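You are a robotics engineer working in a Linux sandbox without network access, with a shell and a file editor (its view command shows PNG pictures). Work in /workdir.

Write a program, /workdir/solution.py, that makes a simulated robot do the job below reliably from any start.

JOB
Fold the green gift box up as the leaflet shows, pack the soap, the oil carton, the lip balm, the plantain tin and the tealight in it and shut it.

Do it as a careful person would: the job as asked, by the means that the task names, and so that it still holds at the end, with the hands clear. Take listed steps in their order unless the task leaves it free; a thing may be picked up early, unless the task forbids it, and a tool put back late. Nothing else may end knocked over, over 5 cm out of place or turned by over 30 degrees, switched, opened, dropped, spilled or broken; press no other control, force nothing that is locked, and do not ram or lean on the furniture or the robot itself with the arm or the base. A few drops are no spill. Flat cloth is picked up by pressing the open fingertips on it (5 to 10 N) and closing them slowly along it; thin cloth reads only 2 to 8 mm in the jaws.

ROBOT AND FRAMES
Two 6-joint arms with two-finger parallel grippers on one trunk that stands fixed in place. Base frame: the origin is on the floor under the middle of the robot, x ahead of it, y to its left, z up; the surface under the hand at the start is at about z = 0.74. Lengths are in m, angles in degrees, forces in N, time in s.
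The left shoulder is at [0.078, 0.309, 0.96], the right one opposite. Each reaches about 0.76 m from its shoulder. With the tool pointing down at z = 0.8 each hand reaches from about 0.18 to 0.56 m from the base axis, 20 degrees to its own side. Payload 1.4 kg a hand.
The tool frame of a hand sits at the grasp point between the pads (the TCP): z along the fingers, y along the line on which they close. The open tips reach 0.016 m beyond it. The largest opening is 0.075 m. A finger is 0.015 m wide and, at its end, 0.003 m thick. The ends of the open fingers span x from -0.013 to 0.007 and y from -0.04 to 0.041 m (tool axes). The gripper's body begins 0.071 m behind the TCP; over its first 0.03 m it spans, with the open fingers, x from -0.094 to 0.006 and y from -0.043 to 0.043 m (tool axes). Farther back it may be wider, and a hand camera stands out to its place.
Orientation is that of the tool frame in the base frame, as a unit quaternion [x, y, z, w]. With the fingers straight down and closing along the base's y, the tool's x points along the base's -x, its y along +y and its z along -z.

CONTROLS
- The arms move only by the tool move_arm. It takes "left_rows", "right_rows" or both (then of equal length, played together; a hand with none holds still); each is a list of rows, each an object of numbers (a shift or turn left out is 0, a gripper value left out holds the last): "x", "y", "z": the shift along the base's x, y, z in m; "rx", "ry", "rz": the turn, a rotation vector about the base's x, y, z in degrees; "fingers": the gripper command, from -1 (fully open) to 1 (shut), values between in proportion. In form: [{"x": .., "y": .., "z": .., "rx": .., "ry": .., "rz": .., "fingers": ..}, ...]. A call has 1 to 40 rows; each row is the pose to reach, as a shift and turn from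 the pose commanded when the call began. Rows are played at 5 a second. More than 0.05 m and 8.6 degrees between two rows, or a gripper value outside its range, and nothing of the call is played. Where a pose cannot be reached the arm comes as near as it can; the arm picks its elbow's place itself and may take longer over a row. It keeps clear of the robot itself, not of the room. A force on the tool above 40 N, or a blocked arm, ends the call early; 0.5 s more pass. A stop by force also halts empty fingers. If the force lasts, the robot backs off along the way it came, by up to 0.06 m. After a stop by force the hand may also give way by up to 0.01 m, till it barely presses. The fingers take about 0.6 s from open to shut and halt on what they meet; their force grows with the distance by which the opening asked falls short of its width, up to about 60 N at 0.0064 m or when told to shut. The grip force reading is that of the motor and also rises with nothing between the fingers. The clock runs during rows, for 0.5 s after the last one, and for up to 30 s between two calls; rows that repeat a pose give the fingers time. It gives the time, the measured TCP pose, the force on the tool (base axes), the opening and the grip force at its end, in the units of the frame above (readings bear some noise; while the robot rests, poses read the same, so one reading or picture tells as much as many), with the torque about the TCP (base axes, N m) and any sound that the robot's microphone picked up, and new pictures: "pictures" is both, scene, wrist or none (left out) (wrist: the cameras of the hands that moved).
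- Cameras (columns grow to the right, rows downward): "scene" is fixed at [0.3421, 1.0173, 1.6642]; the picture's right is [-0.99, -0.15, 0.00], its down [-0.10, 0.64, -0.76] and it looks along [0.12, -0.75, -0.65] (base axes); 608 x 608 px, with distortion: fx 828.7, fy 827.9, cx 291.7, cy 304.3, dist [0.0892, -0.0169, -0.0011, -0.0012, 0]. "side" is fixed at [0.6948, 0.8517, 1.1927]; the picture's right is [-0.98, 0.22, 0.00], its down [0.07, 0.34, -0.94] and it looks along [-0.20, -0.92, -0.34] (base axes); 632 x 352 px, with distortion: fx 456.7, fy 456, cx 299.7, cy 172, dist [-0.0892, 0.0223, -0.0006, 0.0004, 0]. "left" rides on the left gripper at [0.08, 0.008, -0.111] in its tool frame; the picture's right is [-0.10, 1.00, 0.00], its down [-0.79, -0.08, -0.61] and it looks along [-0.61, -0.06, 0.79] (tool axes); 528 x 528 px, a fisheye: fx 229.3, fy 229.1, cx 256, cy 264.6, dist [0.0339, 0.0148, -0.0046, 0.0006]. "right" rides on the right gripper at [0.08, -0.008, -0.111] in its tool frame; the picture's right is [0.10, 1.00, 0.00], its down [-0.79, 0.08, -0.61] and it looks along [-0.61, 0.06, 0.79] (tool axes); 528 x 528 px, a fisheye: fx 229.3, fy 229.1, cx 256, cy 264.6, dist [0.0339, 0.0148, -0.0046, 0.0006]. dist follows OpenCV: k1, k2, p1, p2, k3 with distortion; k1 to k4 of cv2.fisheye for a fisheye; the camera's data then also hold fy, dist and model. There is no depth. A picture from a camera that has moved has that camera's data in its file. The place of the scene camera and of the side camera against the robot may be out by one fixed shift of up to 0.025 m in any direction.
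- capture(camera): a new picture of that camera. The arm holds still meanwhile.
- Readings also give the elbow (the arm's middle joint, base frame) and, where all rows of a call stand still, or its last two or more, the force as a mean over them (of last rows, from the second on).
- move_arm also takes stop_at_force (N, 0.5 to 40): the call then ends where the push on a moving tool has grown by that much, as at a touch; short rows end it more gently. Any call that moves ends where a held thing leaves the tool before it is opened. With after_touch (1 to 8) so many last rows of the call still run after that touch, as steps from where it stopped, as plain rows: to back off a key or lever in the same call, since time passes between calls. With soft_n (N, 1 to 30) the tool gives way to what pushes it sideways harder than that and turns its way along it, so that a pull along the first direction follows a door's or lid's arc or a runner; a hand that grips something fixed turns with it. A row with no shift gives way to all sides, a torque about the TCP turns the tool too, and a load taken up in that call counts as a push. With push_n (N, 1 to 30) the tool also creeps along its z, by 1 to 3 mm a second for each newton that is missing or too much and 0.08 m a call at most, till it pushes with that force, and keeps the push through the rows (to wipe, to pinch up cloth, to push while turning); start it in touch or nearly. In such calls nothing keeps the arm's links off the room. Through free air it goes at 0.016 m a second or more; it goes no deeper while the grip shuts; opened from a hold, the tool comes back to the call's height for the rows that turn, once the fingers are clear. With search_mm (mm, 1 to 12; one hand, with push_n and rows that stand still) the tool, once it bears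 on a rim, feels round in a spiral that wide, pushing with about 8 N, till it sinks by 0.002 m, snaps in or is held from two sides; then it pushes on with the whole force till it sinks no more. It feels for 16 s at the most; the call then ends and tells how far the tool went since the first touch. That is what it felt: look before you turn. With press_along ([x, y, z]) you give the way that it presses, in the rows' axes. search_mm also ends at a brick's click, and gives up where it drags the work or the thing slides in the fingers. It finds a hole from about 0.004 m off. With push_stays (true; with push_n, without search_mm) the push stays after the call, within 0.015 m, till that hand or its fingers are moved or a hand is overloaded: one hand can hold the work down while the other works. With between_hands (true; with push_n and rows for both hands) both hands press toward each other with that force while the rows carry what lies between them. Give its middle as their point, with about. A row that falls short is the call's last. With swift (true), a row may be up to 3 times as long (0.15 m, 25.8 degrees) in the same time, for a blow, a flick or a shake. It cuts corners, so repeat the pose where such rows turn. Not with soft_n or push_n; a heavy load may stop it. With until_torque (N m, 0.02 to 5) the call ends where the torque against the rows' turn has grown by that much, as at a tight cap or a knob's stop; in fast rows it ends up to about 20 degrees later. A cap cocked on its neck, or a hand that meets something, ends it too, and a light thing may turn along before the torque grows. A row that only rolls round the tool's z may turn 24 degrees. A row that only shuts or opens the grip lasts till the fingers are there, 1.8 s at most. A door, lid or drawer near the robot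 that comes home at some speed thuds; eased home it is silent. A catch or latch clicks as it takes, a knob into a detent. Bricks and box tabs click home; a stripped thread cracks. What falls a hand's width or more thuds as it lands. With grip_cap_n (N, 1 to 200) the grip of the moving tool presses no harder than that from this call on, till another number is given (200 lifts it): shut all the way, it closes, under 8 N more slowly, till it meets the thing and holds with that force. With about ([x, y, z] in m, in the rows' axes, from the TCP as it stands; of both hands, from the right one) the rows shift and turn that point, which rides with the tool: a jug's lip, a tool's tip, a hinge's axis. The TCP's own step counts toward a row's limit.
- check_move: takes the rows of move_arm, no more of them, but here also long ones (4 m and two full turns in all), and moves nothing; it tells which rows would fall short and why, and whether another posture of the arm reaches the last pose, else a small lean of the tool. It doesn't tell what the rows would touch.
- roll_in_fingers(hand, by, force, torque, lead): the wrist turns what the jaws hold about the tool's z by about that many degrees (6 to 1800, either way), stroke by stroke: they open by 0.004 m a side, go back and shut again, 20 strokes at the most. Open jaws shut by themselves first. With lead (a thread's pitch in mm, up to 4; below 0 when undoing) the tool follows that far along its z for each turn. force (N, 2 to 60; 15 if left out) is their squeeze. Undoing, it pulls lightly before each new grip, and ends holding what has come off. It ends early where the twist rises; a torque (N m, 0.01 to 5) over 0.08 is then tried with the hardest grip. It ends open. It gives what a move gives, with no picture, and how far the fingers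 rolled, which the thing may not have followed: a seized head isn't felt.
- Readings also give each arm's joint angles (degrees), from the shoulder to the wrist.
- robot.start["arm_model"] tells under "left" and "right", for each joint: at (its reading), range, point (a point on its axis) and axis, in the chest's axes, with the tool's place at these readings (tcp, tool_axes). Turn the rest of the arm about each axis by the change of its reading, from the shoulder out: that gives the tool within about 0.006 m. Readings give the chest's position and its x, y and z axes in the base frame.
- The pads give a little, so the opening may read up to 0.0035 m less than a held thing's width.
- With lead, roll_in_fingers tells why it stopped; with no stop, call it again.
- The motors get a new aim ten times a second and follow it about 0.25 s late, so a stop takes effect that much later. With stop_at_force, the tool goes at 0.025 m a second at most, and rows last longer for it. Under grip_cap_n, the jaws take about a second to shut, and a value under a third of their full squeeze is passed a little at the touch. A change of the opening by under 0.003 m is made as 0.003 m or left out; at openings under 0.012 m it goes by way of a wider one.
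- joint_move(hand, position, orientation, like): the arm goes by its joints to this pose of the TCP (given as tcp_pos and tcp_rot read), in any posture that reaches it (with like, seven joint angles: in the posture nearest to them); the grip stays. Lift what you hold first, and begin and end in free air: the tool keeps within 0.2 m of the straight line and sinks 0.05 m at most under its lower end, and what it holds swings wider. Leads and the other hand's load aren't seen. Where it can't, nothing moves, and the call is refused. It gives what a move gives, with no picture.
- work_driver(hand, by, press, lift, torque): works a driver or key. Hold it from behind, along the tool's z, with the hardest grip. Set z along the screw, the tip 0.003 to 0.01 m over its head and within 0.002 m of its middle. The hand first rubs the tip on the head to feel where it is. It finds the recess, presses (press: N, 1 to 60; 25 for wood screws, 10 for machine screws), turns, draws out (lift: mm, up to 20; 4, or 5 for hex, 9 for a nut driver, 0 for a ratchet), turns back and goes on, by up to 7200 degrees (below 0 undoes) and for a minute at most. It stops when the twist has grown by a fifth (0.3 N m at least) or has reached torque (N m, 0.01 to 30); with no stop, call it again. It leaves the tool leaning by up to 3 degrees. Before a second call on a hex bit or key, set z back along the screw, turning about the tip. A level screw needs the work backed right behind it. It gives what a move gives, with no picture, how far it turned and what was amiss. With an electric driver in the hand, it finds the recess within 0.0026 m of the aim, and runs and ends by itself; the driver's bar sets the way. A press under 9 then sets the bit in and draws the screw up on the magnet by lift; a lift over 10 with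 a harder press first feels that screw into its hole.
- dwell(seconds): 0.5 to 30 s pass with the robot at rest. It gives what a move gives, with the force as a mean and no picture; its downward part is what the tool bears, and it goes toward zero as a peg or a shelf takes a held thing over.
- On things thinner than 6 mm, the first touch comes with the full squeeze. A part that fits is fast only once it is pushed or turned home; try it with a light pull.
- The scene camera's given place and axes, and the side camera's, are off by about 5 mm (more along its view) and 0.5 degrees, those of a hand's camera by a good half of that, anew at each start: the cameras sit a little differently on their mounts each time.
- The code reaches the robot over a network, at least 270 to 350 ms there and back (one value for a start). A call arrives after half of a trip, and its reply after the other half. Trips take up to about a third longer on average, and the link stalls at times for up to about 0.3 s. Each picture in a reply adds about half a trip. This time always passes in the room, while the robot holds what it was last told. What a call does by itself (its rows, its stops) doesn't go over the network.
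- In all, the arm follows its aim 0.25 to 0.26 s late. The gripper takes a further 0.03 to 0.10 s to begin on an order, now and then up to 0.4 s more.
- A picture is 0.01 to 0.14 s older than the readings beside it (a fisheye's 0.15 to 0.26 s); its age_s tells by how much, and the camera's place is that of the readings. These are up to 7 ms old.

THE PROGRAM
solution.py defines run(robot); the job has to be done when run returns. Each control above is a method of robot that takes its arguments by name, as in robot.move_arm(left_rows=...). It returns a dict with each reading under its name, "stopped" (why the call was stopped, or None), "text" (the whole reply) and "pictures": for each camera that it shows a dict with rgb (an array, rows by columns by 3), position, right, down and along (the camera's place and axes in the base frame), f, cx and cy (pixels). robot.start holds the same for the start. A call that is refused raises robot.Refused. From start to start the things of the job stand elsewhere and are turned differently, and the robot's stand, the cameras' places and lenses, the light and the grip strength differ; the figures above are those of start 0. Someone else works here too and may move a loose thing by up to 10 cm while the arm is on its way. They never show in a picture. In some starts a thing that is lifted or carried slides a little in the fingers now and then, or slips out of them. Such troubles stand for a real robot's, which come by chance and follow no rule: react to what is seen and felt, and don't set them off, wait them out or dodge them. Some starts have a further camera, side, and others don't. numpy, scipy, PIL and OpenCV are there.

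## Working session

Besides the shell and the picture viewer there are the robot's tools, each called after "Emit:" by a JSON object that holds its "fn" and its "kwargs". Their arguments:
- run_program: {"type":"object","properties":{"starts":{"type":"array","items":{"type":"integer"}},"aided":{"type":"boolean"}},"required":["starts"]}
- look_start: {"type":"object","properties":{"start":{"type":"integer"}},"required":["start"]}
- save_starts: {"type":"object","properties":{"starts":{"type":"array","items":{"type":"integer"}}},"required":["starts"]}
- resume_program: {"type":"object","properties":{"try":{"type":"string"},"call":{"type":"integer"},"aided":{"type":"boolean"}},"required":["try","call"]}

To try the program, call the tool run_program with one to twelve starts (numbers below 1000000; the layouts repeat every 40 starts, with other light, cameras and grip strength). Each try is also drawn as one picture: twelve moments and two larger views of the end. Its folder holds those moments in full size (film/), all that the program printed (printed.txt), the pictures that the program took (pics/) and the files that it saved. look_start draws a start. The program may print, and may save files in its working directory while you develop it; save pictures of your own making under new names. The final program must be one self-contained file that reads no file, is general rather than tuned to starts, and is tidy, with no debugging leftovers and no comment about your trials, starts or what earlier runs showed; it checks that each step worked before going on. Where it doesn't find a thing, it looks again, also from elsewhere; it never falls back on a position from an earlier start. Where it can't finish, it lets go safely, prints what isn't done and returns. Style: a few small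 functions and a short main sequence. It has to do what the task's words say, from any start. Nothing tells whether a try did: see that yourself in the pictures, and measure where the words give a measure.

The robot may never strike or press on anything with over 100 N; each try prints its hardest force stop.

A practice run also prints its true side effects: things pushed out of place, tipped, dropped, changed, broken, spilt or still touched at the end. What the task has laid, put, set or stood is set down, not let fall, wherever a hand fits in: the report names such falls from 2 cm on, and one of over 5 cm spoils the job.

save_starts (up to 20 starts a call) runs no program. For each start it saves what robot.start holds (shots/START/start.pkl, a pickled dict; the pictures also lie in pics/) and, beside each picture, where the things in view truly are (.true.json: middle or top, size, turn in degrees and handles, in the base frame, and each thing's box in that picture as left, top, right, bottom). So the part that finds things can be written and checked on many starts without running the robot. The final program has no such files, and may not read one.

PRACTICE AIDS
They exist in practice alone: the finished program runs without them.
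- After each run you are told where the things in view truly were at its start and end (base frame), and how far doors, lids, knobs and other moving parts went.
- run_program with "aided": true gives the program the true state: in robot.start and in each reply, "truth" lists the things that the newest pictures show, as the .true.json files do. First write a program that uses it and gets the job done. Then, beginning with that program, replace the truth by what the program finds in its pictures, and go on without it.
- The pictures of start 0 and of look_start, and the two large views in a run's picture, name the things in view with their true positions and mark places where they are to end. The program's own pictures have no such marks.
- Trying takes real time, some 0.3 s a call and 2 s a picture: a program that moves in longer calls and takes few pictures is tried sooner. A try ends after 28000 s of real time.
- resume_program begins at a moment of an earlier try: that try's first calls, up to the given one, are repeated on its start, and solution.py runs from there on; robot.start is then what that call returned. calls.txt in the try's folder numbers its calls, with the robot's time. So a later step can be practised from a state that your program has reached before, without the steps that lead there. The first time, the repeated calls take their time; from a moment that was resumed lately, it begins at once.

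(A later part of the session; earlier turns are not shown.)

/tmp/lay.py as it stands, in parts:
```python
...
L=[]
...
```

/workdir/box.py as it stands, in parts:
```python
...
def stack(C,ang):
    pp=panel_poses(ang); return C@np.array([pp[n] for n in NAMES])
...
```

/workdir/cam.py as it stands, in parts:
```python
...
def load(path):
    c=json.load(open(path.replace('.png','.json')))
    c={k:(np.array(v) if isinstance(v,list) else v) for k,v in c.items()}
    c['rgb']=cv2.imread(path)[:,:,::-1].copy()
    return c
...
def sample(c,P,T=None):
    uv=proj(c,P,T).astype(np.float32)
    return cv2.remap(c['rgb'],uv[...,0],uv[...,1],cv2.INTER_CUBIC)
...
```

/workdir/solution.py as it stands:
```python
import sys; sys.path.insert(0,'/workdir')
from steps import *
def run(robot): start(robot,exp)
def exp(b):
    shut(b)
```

```bash
cd /workdir; cat /tmp/lay.py | head -20; cat fit0.py finger.py mock.py; python3 - <<'E'
import sys; sys.path.insert(0,'/tmp')
from lay import L
print(list(L[0].keys()))
E
```

```text
import sys; sys.path.insert(0,'/workdir')
import json
from kin import *
L=[]
for s in range(40):
    T={}
    for c in ('scene','left','right','side'):
        try:
            for t in json.load(open(f'/workdir/shots/{s}/pics/000_{c}.true.json'))['things']: T[t['name']]=t
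        except FileNotFoundError: pass
    L.append(T)
def gp(w): return np.array([[x,g*(w*500+t),z] for g in (1,-1) for x,t,z in ((6,26,-55),(-88,26,-55))]+[[x,y,-71] for x in (-94,6) for y in (-43,43)]+[[95,0,-100]])/1e3
def score(h,B,mid,head,cs,beta,Lp,lean=34):
    m=99; out=Rz(head)@[1,0,0]
    for phi,w,r in ((-3,Lp+.01,0),(lean,Lp,0),(0,0,Lp-.018),(40,0,Lp-.018)):
        R=Rz(head)@Ry(-phi)@Rx(beta)@Rz(90*cs)@D; n=Rz(head)@Ry(-phi)
        T=B@pose(np.array([*mid,0.003])+n@[w/2,0,r]-R@[0,0,0.016],R)
        P=gp(w)@T[:3,:3].T+T[:3,3]
        m=min(m,ik(h,T)[1],(P[:,2].min()-0.745)*1e3,((P[:,0]-0.17)*1e3)[P[:,2]>0.82].min(initial=99))
    return m
from cam import *; from mont import *; from lib import *
from scipy.optimize import least_squares
from scipy.ndimage import map_coordinates
half=np.array([(0,169.7),(37,169.7),(38,172.5),(71,172.5),(72,169.7),(95,169.7),(98,122),None,(103,123),(138,123),(147,103),(147.5,64),(149,64),(149,-64),(147.5,-64),(147,-97),(139,-116.5),(103.5,-116.5),None,(97,-120),(110,-127),(120,-137),(130,-152),(137,-167),(137,-213),(97,-229),None,(91,-238),(81,-276),(0,-276)],dtype=object)
segs=[]
for a,b in zip(half[:-1],half[1:]):
    if a is None or b is None: continue
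    segs.append((np.array(a)/1e3,np.array(b)/1e3))
P=[];N=[];ID=[]
for k,(a,b) in enumerate(segs):
    l=np.linalg.norm(b-a)
    if l<0.005: continue
    n=np.array([-(b-a)[1],(b-a)[0]])/l; m=max(2,int(l/0.004))
    for s in (np.arange(m)+.5)/m:
        for g in (1,-1): P.append((a+s*(b-a))*[g,1]); N.append(n*[g,1]); ID.append((k,s))
P=np.array(P);N=np.array(N);ID=np.array(ID)
def green(rgb):
    f=cv2.GaussianBlur(rgb.astype(np.float32),(0,0),0.7); return (f[...,1]-f[...,0])/(f[...,1]+f[...,0]+20), f.max(-1)
def fitcam(c,B,T,th=0.003,show=None):
    g,v=green(c['rgb']); Nw=np.c_[N,0*N[:,0]]@B[:3,:3].T
    for R in (25,15,8,4,3):
        top=np.c_[P,np.full(len(P),th)]@B[:3,:3].T+B[:3,3]
        vis=((T[:3,3]-top)*Nw).sum(1)>0
        X=top-vis[:,None]*B[:3,2]*th
        uv=proj(c,X,T); tn=proj(c,X+np.cross(B[:3,2],Nw)*1e-4,T)-uv; n=np.c_[tn[:,1],-tn[:,0]]; n/=np.linalg.norm(n,axis=1)[:,None]
        n*=np.sign(((proj(c,X+Nw*1e-4,T)-uv)*n).sum(1))[:,None]
        s=np.arange(-R,R+.1,.5); Q=uv[:,None]+s[None,:,None]*n[:,None]
        G=map_coordinates(g,[Q[...,1],Q[...,0]],order=1); V=map_coordinates(v,[Q[...,1],Q[...,0]],order=1)
        cr=(G[:,:-1]>0.02)&(G[:,1:]<=0.02); k=np.argmin(np.where(cr,abs(s[:-1]),99),1); i=np.arange(len(k))
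        ok=cr[i,k]&(G[i,np.minimum(k+5,len(s)-1)]<-0.05)&(G[i,np.maximum(k-4,0)]>0.08)&(V[i,np.minimum(k+5,len(s)-1)]>70)
        off=s[k]+.5*(G[i,k]-0.02)/(G[i,k]-G[i,k+1]+1e-9); E=uv+off[:,None]*n
        mk=lambda x: pose(T[:3,3]+x[:3],rm(np.degrees(x[3:]))@T[:3,:3])
        res=lambda x:((proj(c,X[ok],mk(x))-E[ok])*n[ok]).sum(1)
        o=least_squares(res,np.zeros(6),loss='soft_l1',f_scale=max(.5,R/8)); T=mk(o.x)
    scale=((proj(c,X+Nw*1e-3,T)-proj(c,X,T))*n).sum(1)
    return T,o.fun,ok,scale
if __name__=='__main__':
    L=loadrun('runs/004_start3'); acc=[]
    pv=np.array([0.44,-0.255]); a=np.degrees(np.arctan2(0.499-0.44,0.146+0.255)); print(a)
    B=pose([0.4774,0.001,0.74],Rz(-a))
    for r in L[:20]:
        for h,c in r['pictures'].items():
            T0=camT(c); T,e,ok,sc=fitcam(c,B,T0); Tr=read(r,h); Tt=T@np.linalg.inv(T0)@Tr
            acc.append(np.c_[ID[ok],-e/sc[ok]])
            print(h[0],q6(r[h+'_joint angles']),ok.sum(),'rms %.2f'%e.std(),'dp',((Tt-Tr)[:3,3]*1e3).round(1),'dR',rv(Tt[:3,:3]@Tr[:3,:3].T).round(1),'| cmd-read q',(ik(h,r['cmd'][h])[0]-q6(r[h+'_joint angles'])).round(1))
    acc=np.vstack(acc)
    for k in np.unique(acc[:,0]):
        m=acc[acc[:,0]==k]; print(segs[int(k)][0]*1e3,segs[int(k)][1]*1e3,[np.median(m[(m[:,1]>=x)&(m[:,1]<=x+.34),2]).round(1) for x in (0,.33,.66)])
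import numpy as np, cv2
from scipy.ndimage import map_coordinates
from scipy.spatial.transform import Rotation as Rot
from kin import pose
from cam import proj
# outline of a finger as its camera sees it (tool frame, mm; y from the pad's face)
OUT=np.array([[-36,0,-30],[-31.1,0,-22],[-27.3,0,-16],[-23.6,0,-10],[-20.3,0,-5],[-17.1,0,0],[-12.9,0,5],[-7.6,0,11],[-5,.3,15.4],[6,3.6,8],[6,5.1,0],[6,6.9,-10],[6,8.9,-16],[6,11.4,-22],[6,14.8,-30],[6,18.1,-38.]])
def outline(c,M,w,O):
    uv=np.array([proj(c,(O+[0,w*500,0])*[1,g,1]/1e3,M) for g in (1,-1)]); t=np.gradient(uv,axis=1)
    n=np.stack([-t[...,1],t[...,0]],-1)*np.array([-1,1])[:,None,None]
    return uv.reshape(-1,2),(n/np.linalg.norm(n,axis=-1,keepdims=True)).reshape(-1,2)
def mount(c,M,w,O=OUT):
    V=np.log(cv2.GaussianBlur(c['rgb'].astype(np.float32),(0,0),0.7).max(-1)+60); x=np.zeros(6); sd=np.array([3,3,3,.3,.3,.3])
    at=lambda x:M@pose(x[:3]/1e3,Rot.from_rotvec(x[3:],degrees=True).as_matrix())
    for R in (18,12,8,5,3,2,2):
        uv,n=outline(c,at(x),w,O); s=np.arange(-R,R+.01,.1); Q=uv[:,None]+s[:,None]*n[:,None]
        g=lambda d:map_coordinates(V,(Q+d*n[:,None]).T[::-1],order=1).T
        G=g(1)-g(-1); G=G-.5*np.maximum(g(-2)-4.9,0); k=G.argmax(1); r=s[k]; ok=G.max(1)>.15
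        J=np.array([((outline(c,at(x+e*.01),w,O)[0]-uv)*n).sum(1)/.01 for e in np.eye(6)]).T; dx=np.zeros(6)
        for _ in range(6):
            W=ok/(1+((r-J@dx)/max(R/5,.4))**2)/max(R/5,.4)**2
            dx=np.linalg.solve(J.T@(J*W[:,None])+np.diag(1/sd**2),J.T@(W*r)-x/sd**2)
        x=x+dx
    return at(x),x,np.where(ok,r-J@dx,np.nan)
"""kinematic stand-in that only catches coding errors and reach problems"""
import sys,os,pickle,json,glob,re; sys.path.insert(0,'/workdir')
import numpy as np
from scipy.spatial.transform import Rotation as Rot
S=int(sys.argv[1]); os.makedirs(f'/tmp/mock_start{S}',exist_ok=True); os.chdir(f'/tmp/mock_start{S}'); open('log.txt','w')
import lib, kin
lib.Arm.look=lambda s,h,c=None:s.ang.update({k:(s.ang.get(k,0)+31)%124 if k[:4] in ("side","wing","flap") else 0 for k in lib.NAMES[1:]})
lib.Arm.truth=(lambda f:lambda s,r:None if s.ang else f(s,r))(lib.Arm.truth)
class R:
    def __init__(s):
        s.start=pickle.load(open(f'/workdir/shots/{S%40}/start.pkl','rb')); s.start['truth']=[t for f in glob.glob(f'/workdir/shots/{S%40}/pics/*.true.json') for t in json.load(open(f))['things']]
        s.r=dict(s.start); s.k=0
    def move_arm(s,pictures='none',**kw):
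        for h in ('left','right'):
            rows=kw.get(h+'_rows')
            if not rows: continue
            P=np.array([[r[k] for k in ('x','y','z')] for r in rows]); assert len(rows)<=40 and np.linalg.norm(np.diff(np.r_[[[0,0,0]],P],axis=0),axis=1).max()<0.05
            r=rows[-1]; s.r[h+'_tcp_pos']=np.array(s.r[h+'_tcp_pos'])+P[-1]; s.r[h+'_tcp_rot']=(Rot.from_rotvec([r['rx'],r['ry'],r['rz']],degrees=True)*Rot.from_quat(s.r[h+'_tcp_rot'])).as_quat()
            if 'fingers' in r: s.r[h+'_width']=(1-r['fingers'])*.0375
            s.r['time']+=len(rows)*.2+.9; s.k+=1; s.r[h+'_gripper_force']=8 if s.r[h+'_width']>.04 else 0
        s.r['stopped']=None; s.r['text']='time'; return dict(s.r)
    def dwell(s,seconds): return dict(s.r)
    def capture(s,camera): return dict(s.r)
import runpy; r=R(); runpy.run_path('/workdir/solution.py')['run'](r); print('time',r.r['time'],'calls',r.k)
print(''.join(l for l in open('log.txt') if not re.match(r' settle|\d+ ',l)))
['green gift box', 'soap', 'green gift box inside', 'oil carton', 'lip balm', 'plantain tin', 'tealight', 'lavender oil bottle', 'green gift box right lid wing', 'green gift box right back ear', 'green gift box lid', 'green gift box back wall', 'green gift box lid flap', 'green gift box right side', 'green gift box left lid wing', 'green gift box left back ear']
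```

```bash
cd /workdir; cat > /tmp/plan_view.py <<'E'
import sys; sys.path.insert(0,'/tmp'); sys.path.insert(0,'/workdir')
from lay import L
from lib import *
import glob
rows=[]; ims=[]
for s,T in enumerate(L):
    c=cam.load(f'shots/{s}/pics/000_scene.png'); b=T['green gift box']
    X,Y=np.meshgrid(np.arange(.85,.05,-.005),np.arange(.6,-.6,-.005),indexing='ij')
    im=cam.sample(c,np.stack([X,Y,X*0+.74],-1))[:,:,::-1].copy(); im[int((.85-.39)/.005),::4]=255
    cv2.putText(im,'%d'%s,(2,12),0,.45,(0,0,255),1); ims.append(im)
cv2.imwrite('v/a.png',np.vstack([np.hstack(ims[k:k+8]) for k in range(0,40,8)]))
for s,T in enumerate(L):
    b=T['green gift box']; print(s,'%.2f %.2f %d|'%(*b['centre'][:2],b['yaw']%360-180),' '.join('%.2f,%.2f'%(T[n]['centre'][0],T[n]['centre'][1]) if n in T else '-' for n in ('soap','oil carton','lip balm','plantain tin','tealight')),end='\n')
E
python3 /tmp/plan_view.py
```

```text
0 0.47 -0.08 -18| 0.45,0.32 0.46,-0.52 0.49,-0.43 0.39,0.18 0.56,0.19
1 0.49 -0.08 -7| 0.44,0.28 0.47,-0.49 0.50,-0.42 0.42,0.17 0.49,0.17
2 0.43 -0.00 6| 0.37,0.37 0.33,-0.41 0.35,-0.32 0.35,0.29 0.45,0.28
3 0.48 0.00 -8| 0.41,0.37 0.40,-0.38 0.39,-0.32 0.34,0.29 0.49,0.30
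4 0.46 0.00 -14| 0.39,0.38 0.41,-0.37 0.44,-0.31 0.36,0.27 0.48,0.29
5 0.42 -0.02 -13| 0.39,0.38 0.41,-0.45 0.44,-0.37 0.40,0.25 0.46,0.23
6 0.41 0.04 -9| 0.37,0.43 0.37,-0.36 0.36,-0.27 0.29,0.32 0.41,0.34
7 0.48 0.01 10| 0.47,0.38 0.46,-0.39 0.44,-0.31 0.40,0.30 0.52,0.30
8 0.49 0.00 -11| 0.47,0.40 0.45,-0.39 0.48,-0.33 0.43,0.31 0.56,0.33
9 0.49 0.10 -1| 0.49,0.40 0.49,-0.42 0.51,-0.32 0.48,0.32 0.59,0.32
10 0.37 0.07 24| 0.34,0.48 0.35,-0.35 0.35,-0.25 0.32,0.37 0.41,0.32
11 0.43 0.08 -9| 0.40,0.39 0.41,-0.36 0.46,-0.28 0.39,0.31 0.49,0.30
12 0.41 -0.02 5| 0.41,0.36 0.39,-0.41 0.41,-0.32 0.39,0.24 0.52,0.26
13 0.45 -0.05 17| 0.45,0.32 0.43,-0.44 0.40,-0.38 0.34,0.22 0.50,0.24
14 0.49 -0.06 -3| 0.44,0.33 0.48,-0.46 0.49,-0.41 0.41,0.22 0.50,0.17
15 0.52 0.04 -13| 0.50,0.34 0.50,-0.43 0.56,-0.34 0.45,0.24 0.61,0.26
16 0.43 0.01 -7| 0.41,0.39 0.39,-0.39 0.39,-0.31 0.34,0.30 0.49,0.30
17 0.38 -0.01 3| 0.38,0.38 0.30,-0.48 0.40,-0.37 0.31,0.23 0.42,0.27
18 0.46 0.07 7| 0.41,0.41 0.47,-0.36 0.48,-0.30 0.41,0.30 0.53,0.30
19 0.45 0.01 -6| 0.42,0.36 0.39,-0.41 0.39,-0.33 0.34,0.28 0.50,0.29
20 0.34 -0.02 16| 0.30,0.31 0.31,-0.47 0.29,-0.37 0.29,0.23 0.39,0.22
21 0.42 0.10 15| 0.41,0.40 0.43,-0.41 0.44,-0.31 0.34,0.32 0.49,0.33
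22 0.47 -0.05 0| 0.47,0.31 0.47,-0.50 0.47,-0.42 0.44,0.17 0.54,0.19
23 0.32 0.05 22| 0.33,0.35 0.31,-0.41 0.30,-0.33 0.24,0.26 0.40,0.27
24 0.40 -0.11 -24| 0.34,0.31 0.38,-0.52 0.39,-0.41 0.34,0.20 0.46,0.23
25 0.42 0.09 -25| 0.38,0.47 0.39,-0.37 0.45,-0.23 0.38,0.35 0.50,0.34
26 0.46 0.07 -1| 0.46,0.39 0.43,-0.42 0.46,-0.29 0.42,0.32 0.55,0.33
27 0.43 -0.01 -4| 0.41,0.30 0.40,-0.49 0.40,-0.40 0.42,0.22 0.51,0.23
28 0.41 -0.03 -6| 0.34,0.36 0.38,-0.43 0.39,-0.36 0.31,0.28 0.44,0.28
29 0.33 0.07 -2| 0.33,0.39 0.30,-0.39 0.32,-0.32 0.24,0.28 0.40,0.33
30 0.38 0.02 -6| 0.39,0.40 0.37,-0.37 0.36,-0.31 0.37,0.31 0.44,0.32
31 0.42 0.10 -7| 0.42,0.40 0.41,-0.40 0.41,-0.29 0.36,0.32 0.47,0.32
32 0.47 -0.08 20| 0.49,0.28 0.45,-0.51 0.45,-0.42 0.40,0.22 0.50,0.18
33 0.43 0.05 1| 0.39,0.41 0.39,-0.39 0.45,-0.29 0.42,0.28 0.50,0.33
34 0.41 0.02 -13| 0.34,0.38 0.38,-0.37 0.34,-0.29 0.37,0.28 0.43,0.29
35 0.48 0.05 -1| 0.46,0.38 0.44,-0.41 0.49,-0.32 0.41,0.31 0.53,0.29
36 0.39 -0.10 -20| 0.36,0.30 0.37,-0.46 0.39,-0.41 0.29,0.23 0.41,0.19
37 0.45 -0.03 -12| 0.41,0.35 0.41,-0.45 0.40,-0.37 0.38,0.23 0.51,0.26
38 0.48 0.07 6| 0.49,0.39 0.48,-0.41 0.48,-0.30 0.43,0.29 0.56,0.29
39 0.37 0.03 3| 0.37,0.43 0.37,-0.42 0.33,-0.30 0.32,0.29 0.44,0.27
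```

View /workdir/v/a.png

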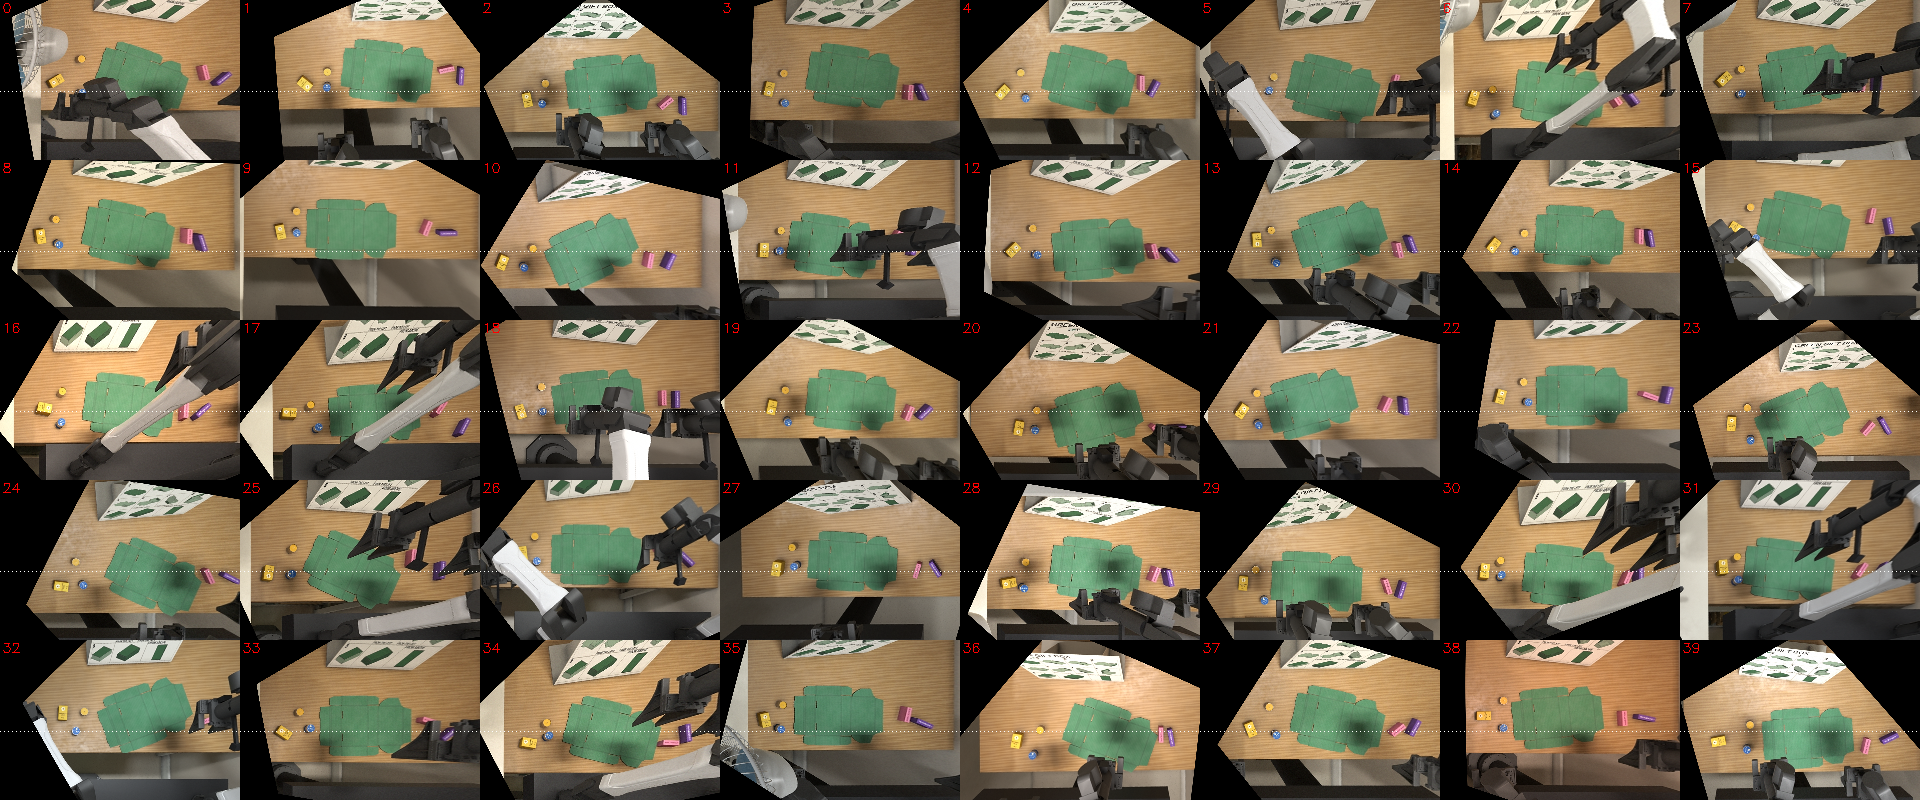

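```bash
cd /workdir && wc -l *.py && cat cam.py kin.py lib.py
```

```text
   98 box.py
   16 brief.py
   47 cam.py
   30 coll.py
   24 finger.py
   48 fit0.py
   42 kin.py
  160 lib.py
   25 mock.py
   11 mont.py
   57 ops.py
   57 ops_anchor.py
   73 plan.py
    5 solution.py
  545 steps.py
  102 work.py
 1340 total
import numpy as np, cv2, json, pickle
def load(path):
    c=json.load(open(path.replace('.png','.json')))
    c={k:(np.array(v) if isinstance(v,list) else v) for k,v in c.items()}
    c['rgb']=cv2.imread(path)[:,:,::-1].copy()
    return c
def camT(c):
    T=np.eye(4); R=np.c_[c['right'],c['down'],c['along']]
    u,_,vt=np.linalg.svd(R); T[:3,:3]=u@vt; T[:3,3]=c['position']; return T
def proj_c(c,P):
    x,y,z=P[...,0],P[...,1],P[...,2]; d=c.get('dist',np.zeros(5))
    if c.get('model')=='fisheye':
        r=np.hypot(x,y)+1e-12; t=np.arctan2(r,z); t2=t*t
        s=t*(1+t2*(d[0]+t2*(d[1]+t2*(d[2]+t2*d[3]))))/r
        a,b=x*s,y*s
    else:
        a,b=x/z,y/z; r2=a*a+b*b; k=1+r2*(d[0]+r2*(d[1]+r2*d[4]))
        a,b=a*k+2*d[2]*a*b+d[3]*(r2+2*a*a),b*k+d[2]*(r2+2*b*b)+2*d[3]*a*b
    return np.stack([c['f']*a+c['cx'],c.get('fy',c['f'])*b+c['cy']],-1)
def proj(c,P,T=None):
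    T=camT(c) if T is None else T
    return proj_c(c,(np.asarray(P)-T[:3,3])@T[:3,:3])
def rays_c(c,uv):
    uv=np.asarray(uv,float); K=np.array([[c['f'],0,c['cx']],[0,c.get('fy',c['f']),c['cy']],[0,0,1]])
    if c.get('model')=='fisheye':
        a=(uv[...,0]-c['cx'])/c['f']; b=(uv[...,1]-c['cy'])/c['fy']; r=np.hypot(a,b)+1e-12; t=r.copy(); d=c['dist']
        for _ in range(12):
            t2=t*t; t=r/(1+t2*(d[0]+t2*(d[1]+t2*(d[2]+t2*d[3]))))
        return np.stack([a/r*np.sin(t),b/r*np.sin(t),np.cos(t)],-1)
    p=cv2.undistortPoints(uv.reshape(-1,1,2),K,np.array(c['dist'],float)).reshape(uv.shape)
    v=np.concatenate([p,np.ones(p.shape[:-1]+(1,))],-1); return v/np.linalg.norm(v,axis=-1,keepdims=True)
def sample(c,P,T=None):
    uv=proj(c,P,T).astype(np.float32)
    return cv2.remap(c['rgb'],uv[...,0],uv[...,1],cv2.INTER_CUBIC)
def pinhole(c,look,up,fov=50,n=600,T=None):
    T=camT(c) if T is None else T
    z=np.asarray(look)-T[:3,3]; z/=np.linalg.norm(z); x=np.cross(z,up); x/=np.linalg.norm(x); y=np.cross(z,x)
    g=np.linspace(-1,1,n)*np.tan(np.radians(fov/2)); X,Y=np.meshgrid(g,g)
    return sample(c,T[:3,3]+z+X[...,None]*x+Y[...,None]*y,T)
import glob, os
def loadrun(d):
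    L=pickle.load(open(d+'/log.pkl','rb'))
    for name in ['left','right','scene','side']:
        fs=[f for f in sorted(glob.glob(d+f'/pics/*_{name}.png')) if not os.path.basename(f).startswith('000')]
        rs=[r for r in L if name in r['pictures']]
        for r,f in zip(rs[::-1],fs[::-1]): r['pictures'][name]['rgb']=cv2.imread(f)[:,:,::-1].copy(); r['pictures'][name]['file']=f
    return L
import numpy as np
from scipy.spatial.transform import Rotation as Rot
SH={'left':np.array([0.06,0.3,0.96]),'right':np.array([0.06,-0.3,0.96])}
D=np.diag([-1.,1,-1])
LO=np.array([-148,-88,2,-88,2,-118.]); HI=np.array([173,118,175,88,178,118.])
def Rx(a): a=np.radians(a); c,s=np.cos(a),np.sin(a); return np.array([[1,0,0],[0,c,-s],[0,s,c]])
def Ry(a): a=np.radians(a); c,s=np.cos(a),np.sin(a); return np.array([[c,0,s],[0,1,0],[-s,0,c]])
def Rz(a): a=np.radians(a); c,s=np.cos(a),np.sin(a); return np.array([[c,-s,0],[s,c,0],[0,0,1]])
def pose(p,R=np.eye(3)):
    T=np.eye(4); T[:3,:3]=R; T[:3,3]=p; return T
def frames(h,q):
    g=1 if h=='right' else -1
    R1=Rz(g*q[0]); p2=SH[h]+R1@[0.02,0,0]
    R2=R1@Ry(q[1]); p3=p2+R2@[0,0,0.264]
    R3=R2@Ry(q[2]-90); p4=p3+R3@[0.245,0,0.06]
    R4=R3@Ry(q[3]-90); w=p4+R4@[0,0,-0.074]
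    R5=R4@Rx(-g*(q[4]-90)); R6=R5@Rz(-g*q[5])@D
    return [pose(SH[h],R1),pose(p2,R2),pose(p3,R3),pose(p4,R4),pose(w,R5),pose(w+R6@[0.044,0,0.1663],R6)]
def fk(h,q): return frames(h,q)[-1]
def ik(h,T):
    """joint angles and the margin (deg) to the nearest limit; negative if unreachable"""
    g=1 if h=='right' else -1
    R=T[:3,:3]; w=T[:3,3]-R@[0.044,0,0.1663]-SH[h]
    a=np.degrees(np.arctan2(w[1],w[0])); M=Rz(-a)@R@D
    b=np.degrees(np.arcsin(np.clip(-M[1,2],-1,1))); p=np.degrees(np.arctan2(M[0,2],M[2,2])); c=np.degrees(np.arctan2(M[1,0],M[1,1]))
    r=np.hypot(w[0],w[1])-0.02+0.074*np.sin(np.radians(p)); z=w[2]+0.074*np.cos(np.radians(p))
    L1,L2=0.264,np.hypot(0.245,0.06); d=np.hypot(r,z)
    ce=(d*d-L1*L1-L2*L2)/(2*L1*L2); e=np.arccos(np.clip(ce,-1,1))
    q2=np.degrees(np.arctan2(r,z)-np.arctan2(L2*np.sin(e),L1+L2*np.cos(e))); q3=np.degrees(e+np.arctan2(0.06,0.245))
    q=np.array([g*a,q2,q3,p+180-q2-q3,90-g*b,-g*c])
    m=min((q-LO).min(),(HI-q).min(),(L1+L2-d)*1000)
    return q,m
def q6(q7): return np.delete(np.array(q7,float),2)
if __name__=='__main__':
    import pickle
    np.set_printoptions(precision=4,suppress=True)
    for h,q,p,r in [('left',[-0.8,43.4,0,95.6,45.2,11.2,-4.5],[0.4177,0.1422,0.9],[0.002,0.773,-0.635,0.001]),('right',[41.8,51.9,0,66.2,19.4,120.2,29.3],[0.5491,0.0507,0.8661],[-0.004,0.905,0.006,0.426])]:
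        print(fk(h,q6(q))[:3,3],p,ik(h,pose(p,Rot.from_quat(r).as_matrix())),q)
def jac(h,q,tip=(0,0,0)):
    F=frames(h,q); g=1 if h=='right' else -1; p=(F[-1]@[*tip,1])[:3]
    ax=[g*F[0][:3,2],F[1][:3,1],F[2][:3,1],F[3][:3,1],-g*F[4][:3,0],-g*F[4][:3,2]]; at=[F[0],F[1],F[2],F[3],F[4],F[4]]
    return np.array([np.r_[np.cross(a,p-T[:3,3]),a] for a,T in zip(ax,at)]).T
import numpy as np, pickle, time, re
from scipy.spatial.transform import Rotation as Rot
from kin import *
np.set_printoptions(precision=4,suppress=True,linewidth=200)
HANDS=('left','right')
def rv(R): return Rot.from_matrix(R).as_rotvec(degrees=True)
def rm(v): return Rot.from_rotvec(v,degrees=True).as_matrix()
def read(r,h): return pose(r[h+'_tcp_pos'],Rot.from_quat(r[h+'_tcp_rot']).as_matrix())
def lerp(A,B,s): return pose(A[:3,3]+s*(B[:3,3]-A[:3,3]),rm(s*rv(B[:3,:3]@A[:3,:3].T))@A[:3,:3])
def dist(A,B): return np.linalg.norm(A[:3,3]-B[:3,3]),np.linalg.norm(rv(A[:3,:3]@B[:3,:3].T))
class Bot:
    def __init__(s,robot):
        s.robot=robot; s.r=robot.start; s.cmd={h:read(s.r,h) for h in HANDS}; s.log=[]; s.n=0; s.parts={}
    def dense(s,h,ways,step,turn):
        out=[]; A=s.cmd[h]
        for B in ways:
            d,a=dist(A,B); n=int(max(d/step,a/turn))+1
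            out+=[lerp(A,B,k/n) for k in range(1,n+1)]; A=B
        return out
    def play(s,paths,f=None,pic='none',**kw):
        n=max(len(p) for p in paths.values()); f=f or {}
        paths={h:(p+[p[-1]]*n)[:n] for h,p in paths.items()}
        f={h:(list(g)+[g[-1]]*n)[:n] if np.ndim(g) else [g]*n for h,g in f.items()}
        k=0
        while k<n:
            args={}
            for h,p in paths.items():
                p=p[k:k+40]; C=s.cmd[h]
                args[h+'_rows']=[dict(zip(['x','y','z','rx','ry','rz'],map(float,np.r_[T[:3,3]-C[:3,3],rv(T[:3,:3]@C[:3,:3].T)]))) for T in p]
                if h in f:
                    for r,v in zip(args[h+'_rows'],f[h][k:]): r['fingers']=float(v)
                s.cmd[h]=p[-1]
            s.note(s.robot.move_arm(**args,pictures=pic if k+40>=n else 'none',**kw))
            extra=[l for l in s.r['text'].split('\n') if not l.startswith(('left_','right_','chest','time','left joints allow','right joints allow','stops so far'))]
            if extra and not s.r['stopped']: say('NOTE',s.n,extra)
            if s.r['stopped'] and 'held thing' in s.r['stopped']:
                say('STOP',s.n,s.r['stopped'][:30]); m=re.search(r'row (\d+)',s.r['stopped']); k=max(0,min(n-1,k+(int(m.group(1))-2 if m else 39)))
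                s.cmd={h:read(s.r,h) for h in HANDS}
                for h in paths:
                    s.cmd[h]=read(s.r,h); paths[h][k:k]=[lerp(s.cmd[h],paths[h][k],t) for t in (.15,.35,.55,.8)]
                    if h in f: f[h][k:k]=[f[h][k]]*4
                n+=4; continue
            if s.r['stopped'] or 'out of reach' in s.r['text']:
                say('STOP',s.n,s.r['stopped']); raise Exception('stop')
            k+=40
        return s.r
    def note(s,r):
        s.r={**s.r,**r}; r=s.r; s.n+=1
        for t in r.get('truth',[]): s.parts[t['name'].replace('green gift box','').strip() or 'box']=t
        s.log.append(dict(r,n=s.n,cmd={h:c.copy() for h,c in s.cmd.items()},pictures={k:{a:b for a,b in v.items() if a!='rgb'} for k,v in r['pictures'].items()}))
    def go(s,h,*ways,f=None,pic='none',step=0.035,turn=7,hold=1,**kw):
        p=s.dense(h,ways,step,turn)
        return s.play({h:p+[p[-1]]*hold},None if f is None else {h:f},pic,**kw)
    def cap(s,c):
        r=s.robot.capture(camera=c); s.note(r); return r['pictures'][c]
    def save(s): pickle.dump(s.log,open('log.pkl','wb'))
from box import *
import cam
BAND=np.array([0.45,1.3,0.9,0.65,0.55,0.7])
TIP=0.016
_log=[]
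def say(*a):
    open('log.txt','a').write(' '.join(str(x) for x in a)+'\n')
class Arm(Bot):
    def __init__(s,robot):
        super().__init__(robot)
        s.delta={h:np.zeros(6) for h in HANDS}; s.ff={h:np.zeros(6) for h in HANDS}; s.goal={h:s.cmd[h] for h in HANDS}
        s.mount={h:np.zeros(3) for h in HANDS}; s.ang={}; s.B=np.eye(4); s.truth(s.r)
    def truth(s,r):
        pts=[]
        for t in r.get('truth',[]):
            n=t['name'].replace('green gift box','').strip()
            if n in TRUE and 'now' in t: s.ang[TRUE[n]]=t['now']
            if n=='': s.box=t; s.B=pose([*t['centre'][:2],TABLE],Rz(t['yaw']-180))
    def note(s,r): super().note(r); s.truth(r)
    def q(s,h): return ik(h,read(s.r,h))[0]
    def now(s,h): return fk(h,s.q(h)+s.delta[h])
    def look(s,h,c=None):
        c=c or s.cap(h); Tr=read(s.r,h); M=np.linalg.inv(Tr)@camT(c)@s.mount[h]; q=s.q(h)
        f=lambda x:stack(np.linalg.inv(fk(h,q+x)@M)@s.B,s.ang)
        first=not s.delta[h].any()
        x,cov,n,m=fit([(c,f)],s.delta[h],np.eye(6)*(9 if first else .5),(25,20,12,7,4,3,2) if first else (10,6,4,3,2))
        s.delta[h]=x; say('look',h,x.round(1),n,m); cv2.imwrite(f'look{s.n:03d}_{h}.png',draw(c,f(x)))
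    def plan(s,h,ways,step=0.03,turn=6,comp=1):
        out=[]; A=s.goal[h]; qp=ik(h,A)[0]; worst=99
        for Bn in ways:
            d,a=dist(A,Bn); n=int(max(d/step,a/turn))+1
            for k in range(1,n+1):
                q,m=ik(h,lerp(A,Bn,k/n)); worst=min(worst,m); dq=q-qp; qp=q
                s.ff[h]=np.clip(s.ff[h]+dq*6,-BAND,BAND)*comp
                out.append(fk(h,q-s.delta[h]+s.ff[h]))
            A=Bn
        if worst<3: say('margin',h,worst)
        s.goal[h]=A
        return s.dense(h,out,0.048,8.3)
    def move(s,h,*ways,f=None,pic='none',step=0.03,turn=6,hold=1,**kw):
        p=s.plan(h,ways,step,turn)
        s.play({h:p+[p[-1]]*hold},None if f is None else {h:f},pic,**kw)
        if pic=='wrist': s.look(h,s.r['pictures'][h])
    def settle(s,h,n=3,tol=0.0012):
        for _ in range(n):
            e=ik(h,s.goal[h])[0]-s.delta[h]-s.q(h); err=(s.now(h)@[0,0,TIP,1]-s.goal[h]@[0,0,TIP,1])[:3]
            qc=ik(h,s.cmd[h])[0]; say(' settle',h,(err*1e3).round(1))
            if np.linalg.norm(err)<tol: break
            lead=qc-s.q(h); new=np.where(abs(e)>0.08,e+np.sign(e)*np.maximum(BAND*.9,lead*np.sign(e)),lead)
            s.ff[h]=np.clip(new-e,-BAND,BAND); s.go(h,fk(h,s.q(h)+new),hold=1)
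    def at(s,p,R,tip=(0,0,TIP)):
        return s.B@pose(np.array(p)-R@tip,R)
    def tip(s,h,tip=(0,0,TIP)): return ((np.linalg.inv(s.B)@s.now(h)@[*tip,1])[:3]*1e3).round(1)
    def tell(s,h,tag='',tip=(0,0,TIP)):
        say(s.n,tag,h[0],'tip',s.tip(h,tip),'F',np.round(s.r[h+'_ft_force'],1),'w',s.r[h+'_width'],'box',s.box['centre'],s.box['yaw'],s.box['tilt'],{k:v for k,v in s.ang.items() if abs(v)>0.5})
K=np.radians([80,80,80,30,10,10.])
FLEX=np.zeros(6)
def Way(T,w,N=0,tip=(0,0,TIP)):
    F=np.array([0,0,-N]) if np.ndim(N)==0 else np.array(N,float)
    return T,w,np.r_[F,np.cross(T[:3,:3]@tip,F)]
def run_ways(s,h,*ways,pic='none',step=0.03,turn=6,hold=1,comp=1,**kw):
    A,wa,La=s.goal[h],s.w[h],s.load[h]; rows=[];fs=[]; worst=99; C=s.cmd[h]
    aim=lambda q,L:q-s.delta[h]+(jac(h,q).T@L)*(1/K+FLEX)
    qp=ik(h,A)[0]
    for Bn,wb,Lb in ways:
        d,a=dist(A,Bn); n=int(max(d/step,a/turn,np.linalg.norm((Lb-La)[:3])/4,abs(wb-wa)/0.03))+1
        for k in range(1,n+1):
            t=k/n; q,m=ik(h,lerp(A,Bn,t)); worst=min(worst,m)
            s.ff[h]=np.clip(s.ff[h]+(q-qp)*6,-BAND,BAND)*comp; qp=q
            T=fk(h,np.clip(aim(q,La+t*(Lb-La))+s.ff[h],LO+4,HI-4)); d,a=dist(C,T); m=int(max(d/0.048,a/8.3))+1
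            rows+=[lerp(C,T,j/m) for j in range(1,m+1)]; fs+=[np.clip(1-(wa+t*(wb-wa))/0.0375,-1,1)]*m; C=T
        A,wa,La=Bn,wb,Lb
    if worst<3: say('margin',h,worst)
    s.goal[h],s.w[h],s.load[h]=A,wa,La
    s.play({h:rows+[rows[-1]]*hold},{h:fs},pic,**kw)
Arm.run=run_ways
def true_cam(s,h,c):
    Tr=read(s.r,h); M=np.linalg.inv(Tr)@camT(c)@s.mount[h]; T0=s.now(h)
    g=lambda x:T0@pose(x[:3]*1e-3,rm(x[3:]))
    x,cov,n,m=fit([(c,lambda x:stack(np.linalg.inv(g(x)@M)@s.B,s.ang))],np.zeros(6),np.diag([100,100,100,4,4,4.]),(14,10,6,4,3,2))
    return g(x),n
Arm.true_cam=true_cam
import copy, glob
KEEP=('w','load','cmd','delta','ff','goal','mount','ang','B','n','box')
def _snap(fn):
    def g(s,*a,**k):
        out=fn(s,*a,**k); s.snaps[s.n]=(s.r['time'],s.r['left_tcp_pos'],s.r['right_tcp_pos'],copy.deepcopy({k:getattr(s,k) for k in KEEP})); return out
    return g
for _n in ('run','move','settle','look','cap','go'): setattr(Arm,_n,_snap(getattr(Arm,_n)))
def start(robot,exp):
    b=Arm(robot); b.snaps={}; b.w={h:0.075 for h in HANDS}; b.load={h:np.zeros(6) for h in HANDS}; 
    if robot.start['time']==0:
        import finger
        for h in HANDS:
            c=robot.start['pictures'][h]; M=np.linalg.inv(read(robot.start,h))@camT(c); b.mount[h]=np.linalg.inv(M)@finger.mount(c,M,robot.start[h+'_width'])[0]
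    if robot.start['time']>0:
        for f in sorted(glob.glob('/workdir/runs/*/snaps.pkl'))[::-1]:
            S=pickle.load(open(f,'rb')); hit=[v for v in S.values() if v[0]==robot.start['time'] and np.allclose(v[1],robot.start['left_tcp_pos'],atol=3e-4) and np.allclose(v[2],robot.start['right_tcp_pos'],atol=3e-4)]
            if hit: b.__dict__.update(hit[-1][3]); say('resumed',f,b.n); break
        else: raise Exception('no snapshot')
    try: exp(b)
    except Exception:
        import traceback; say(traceback.format_exc()[-500:])
    finally: b.save(); pickle.dump(b.snaps,open('snaps.pkl','wb'))
```

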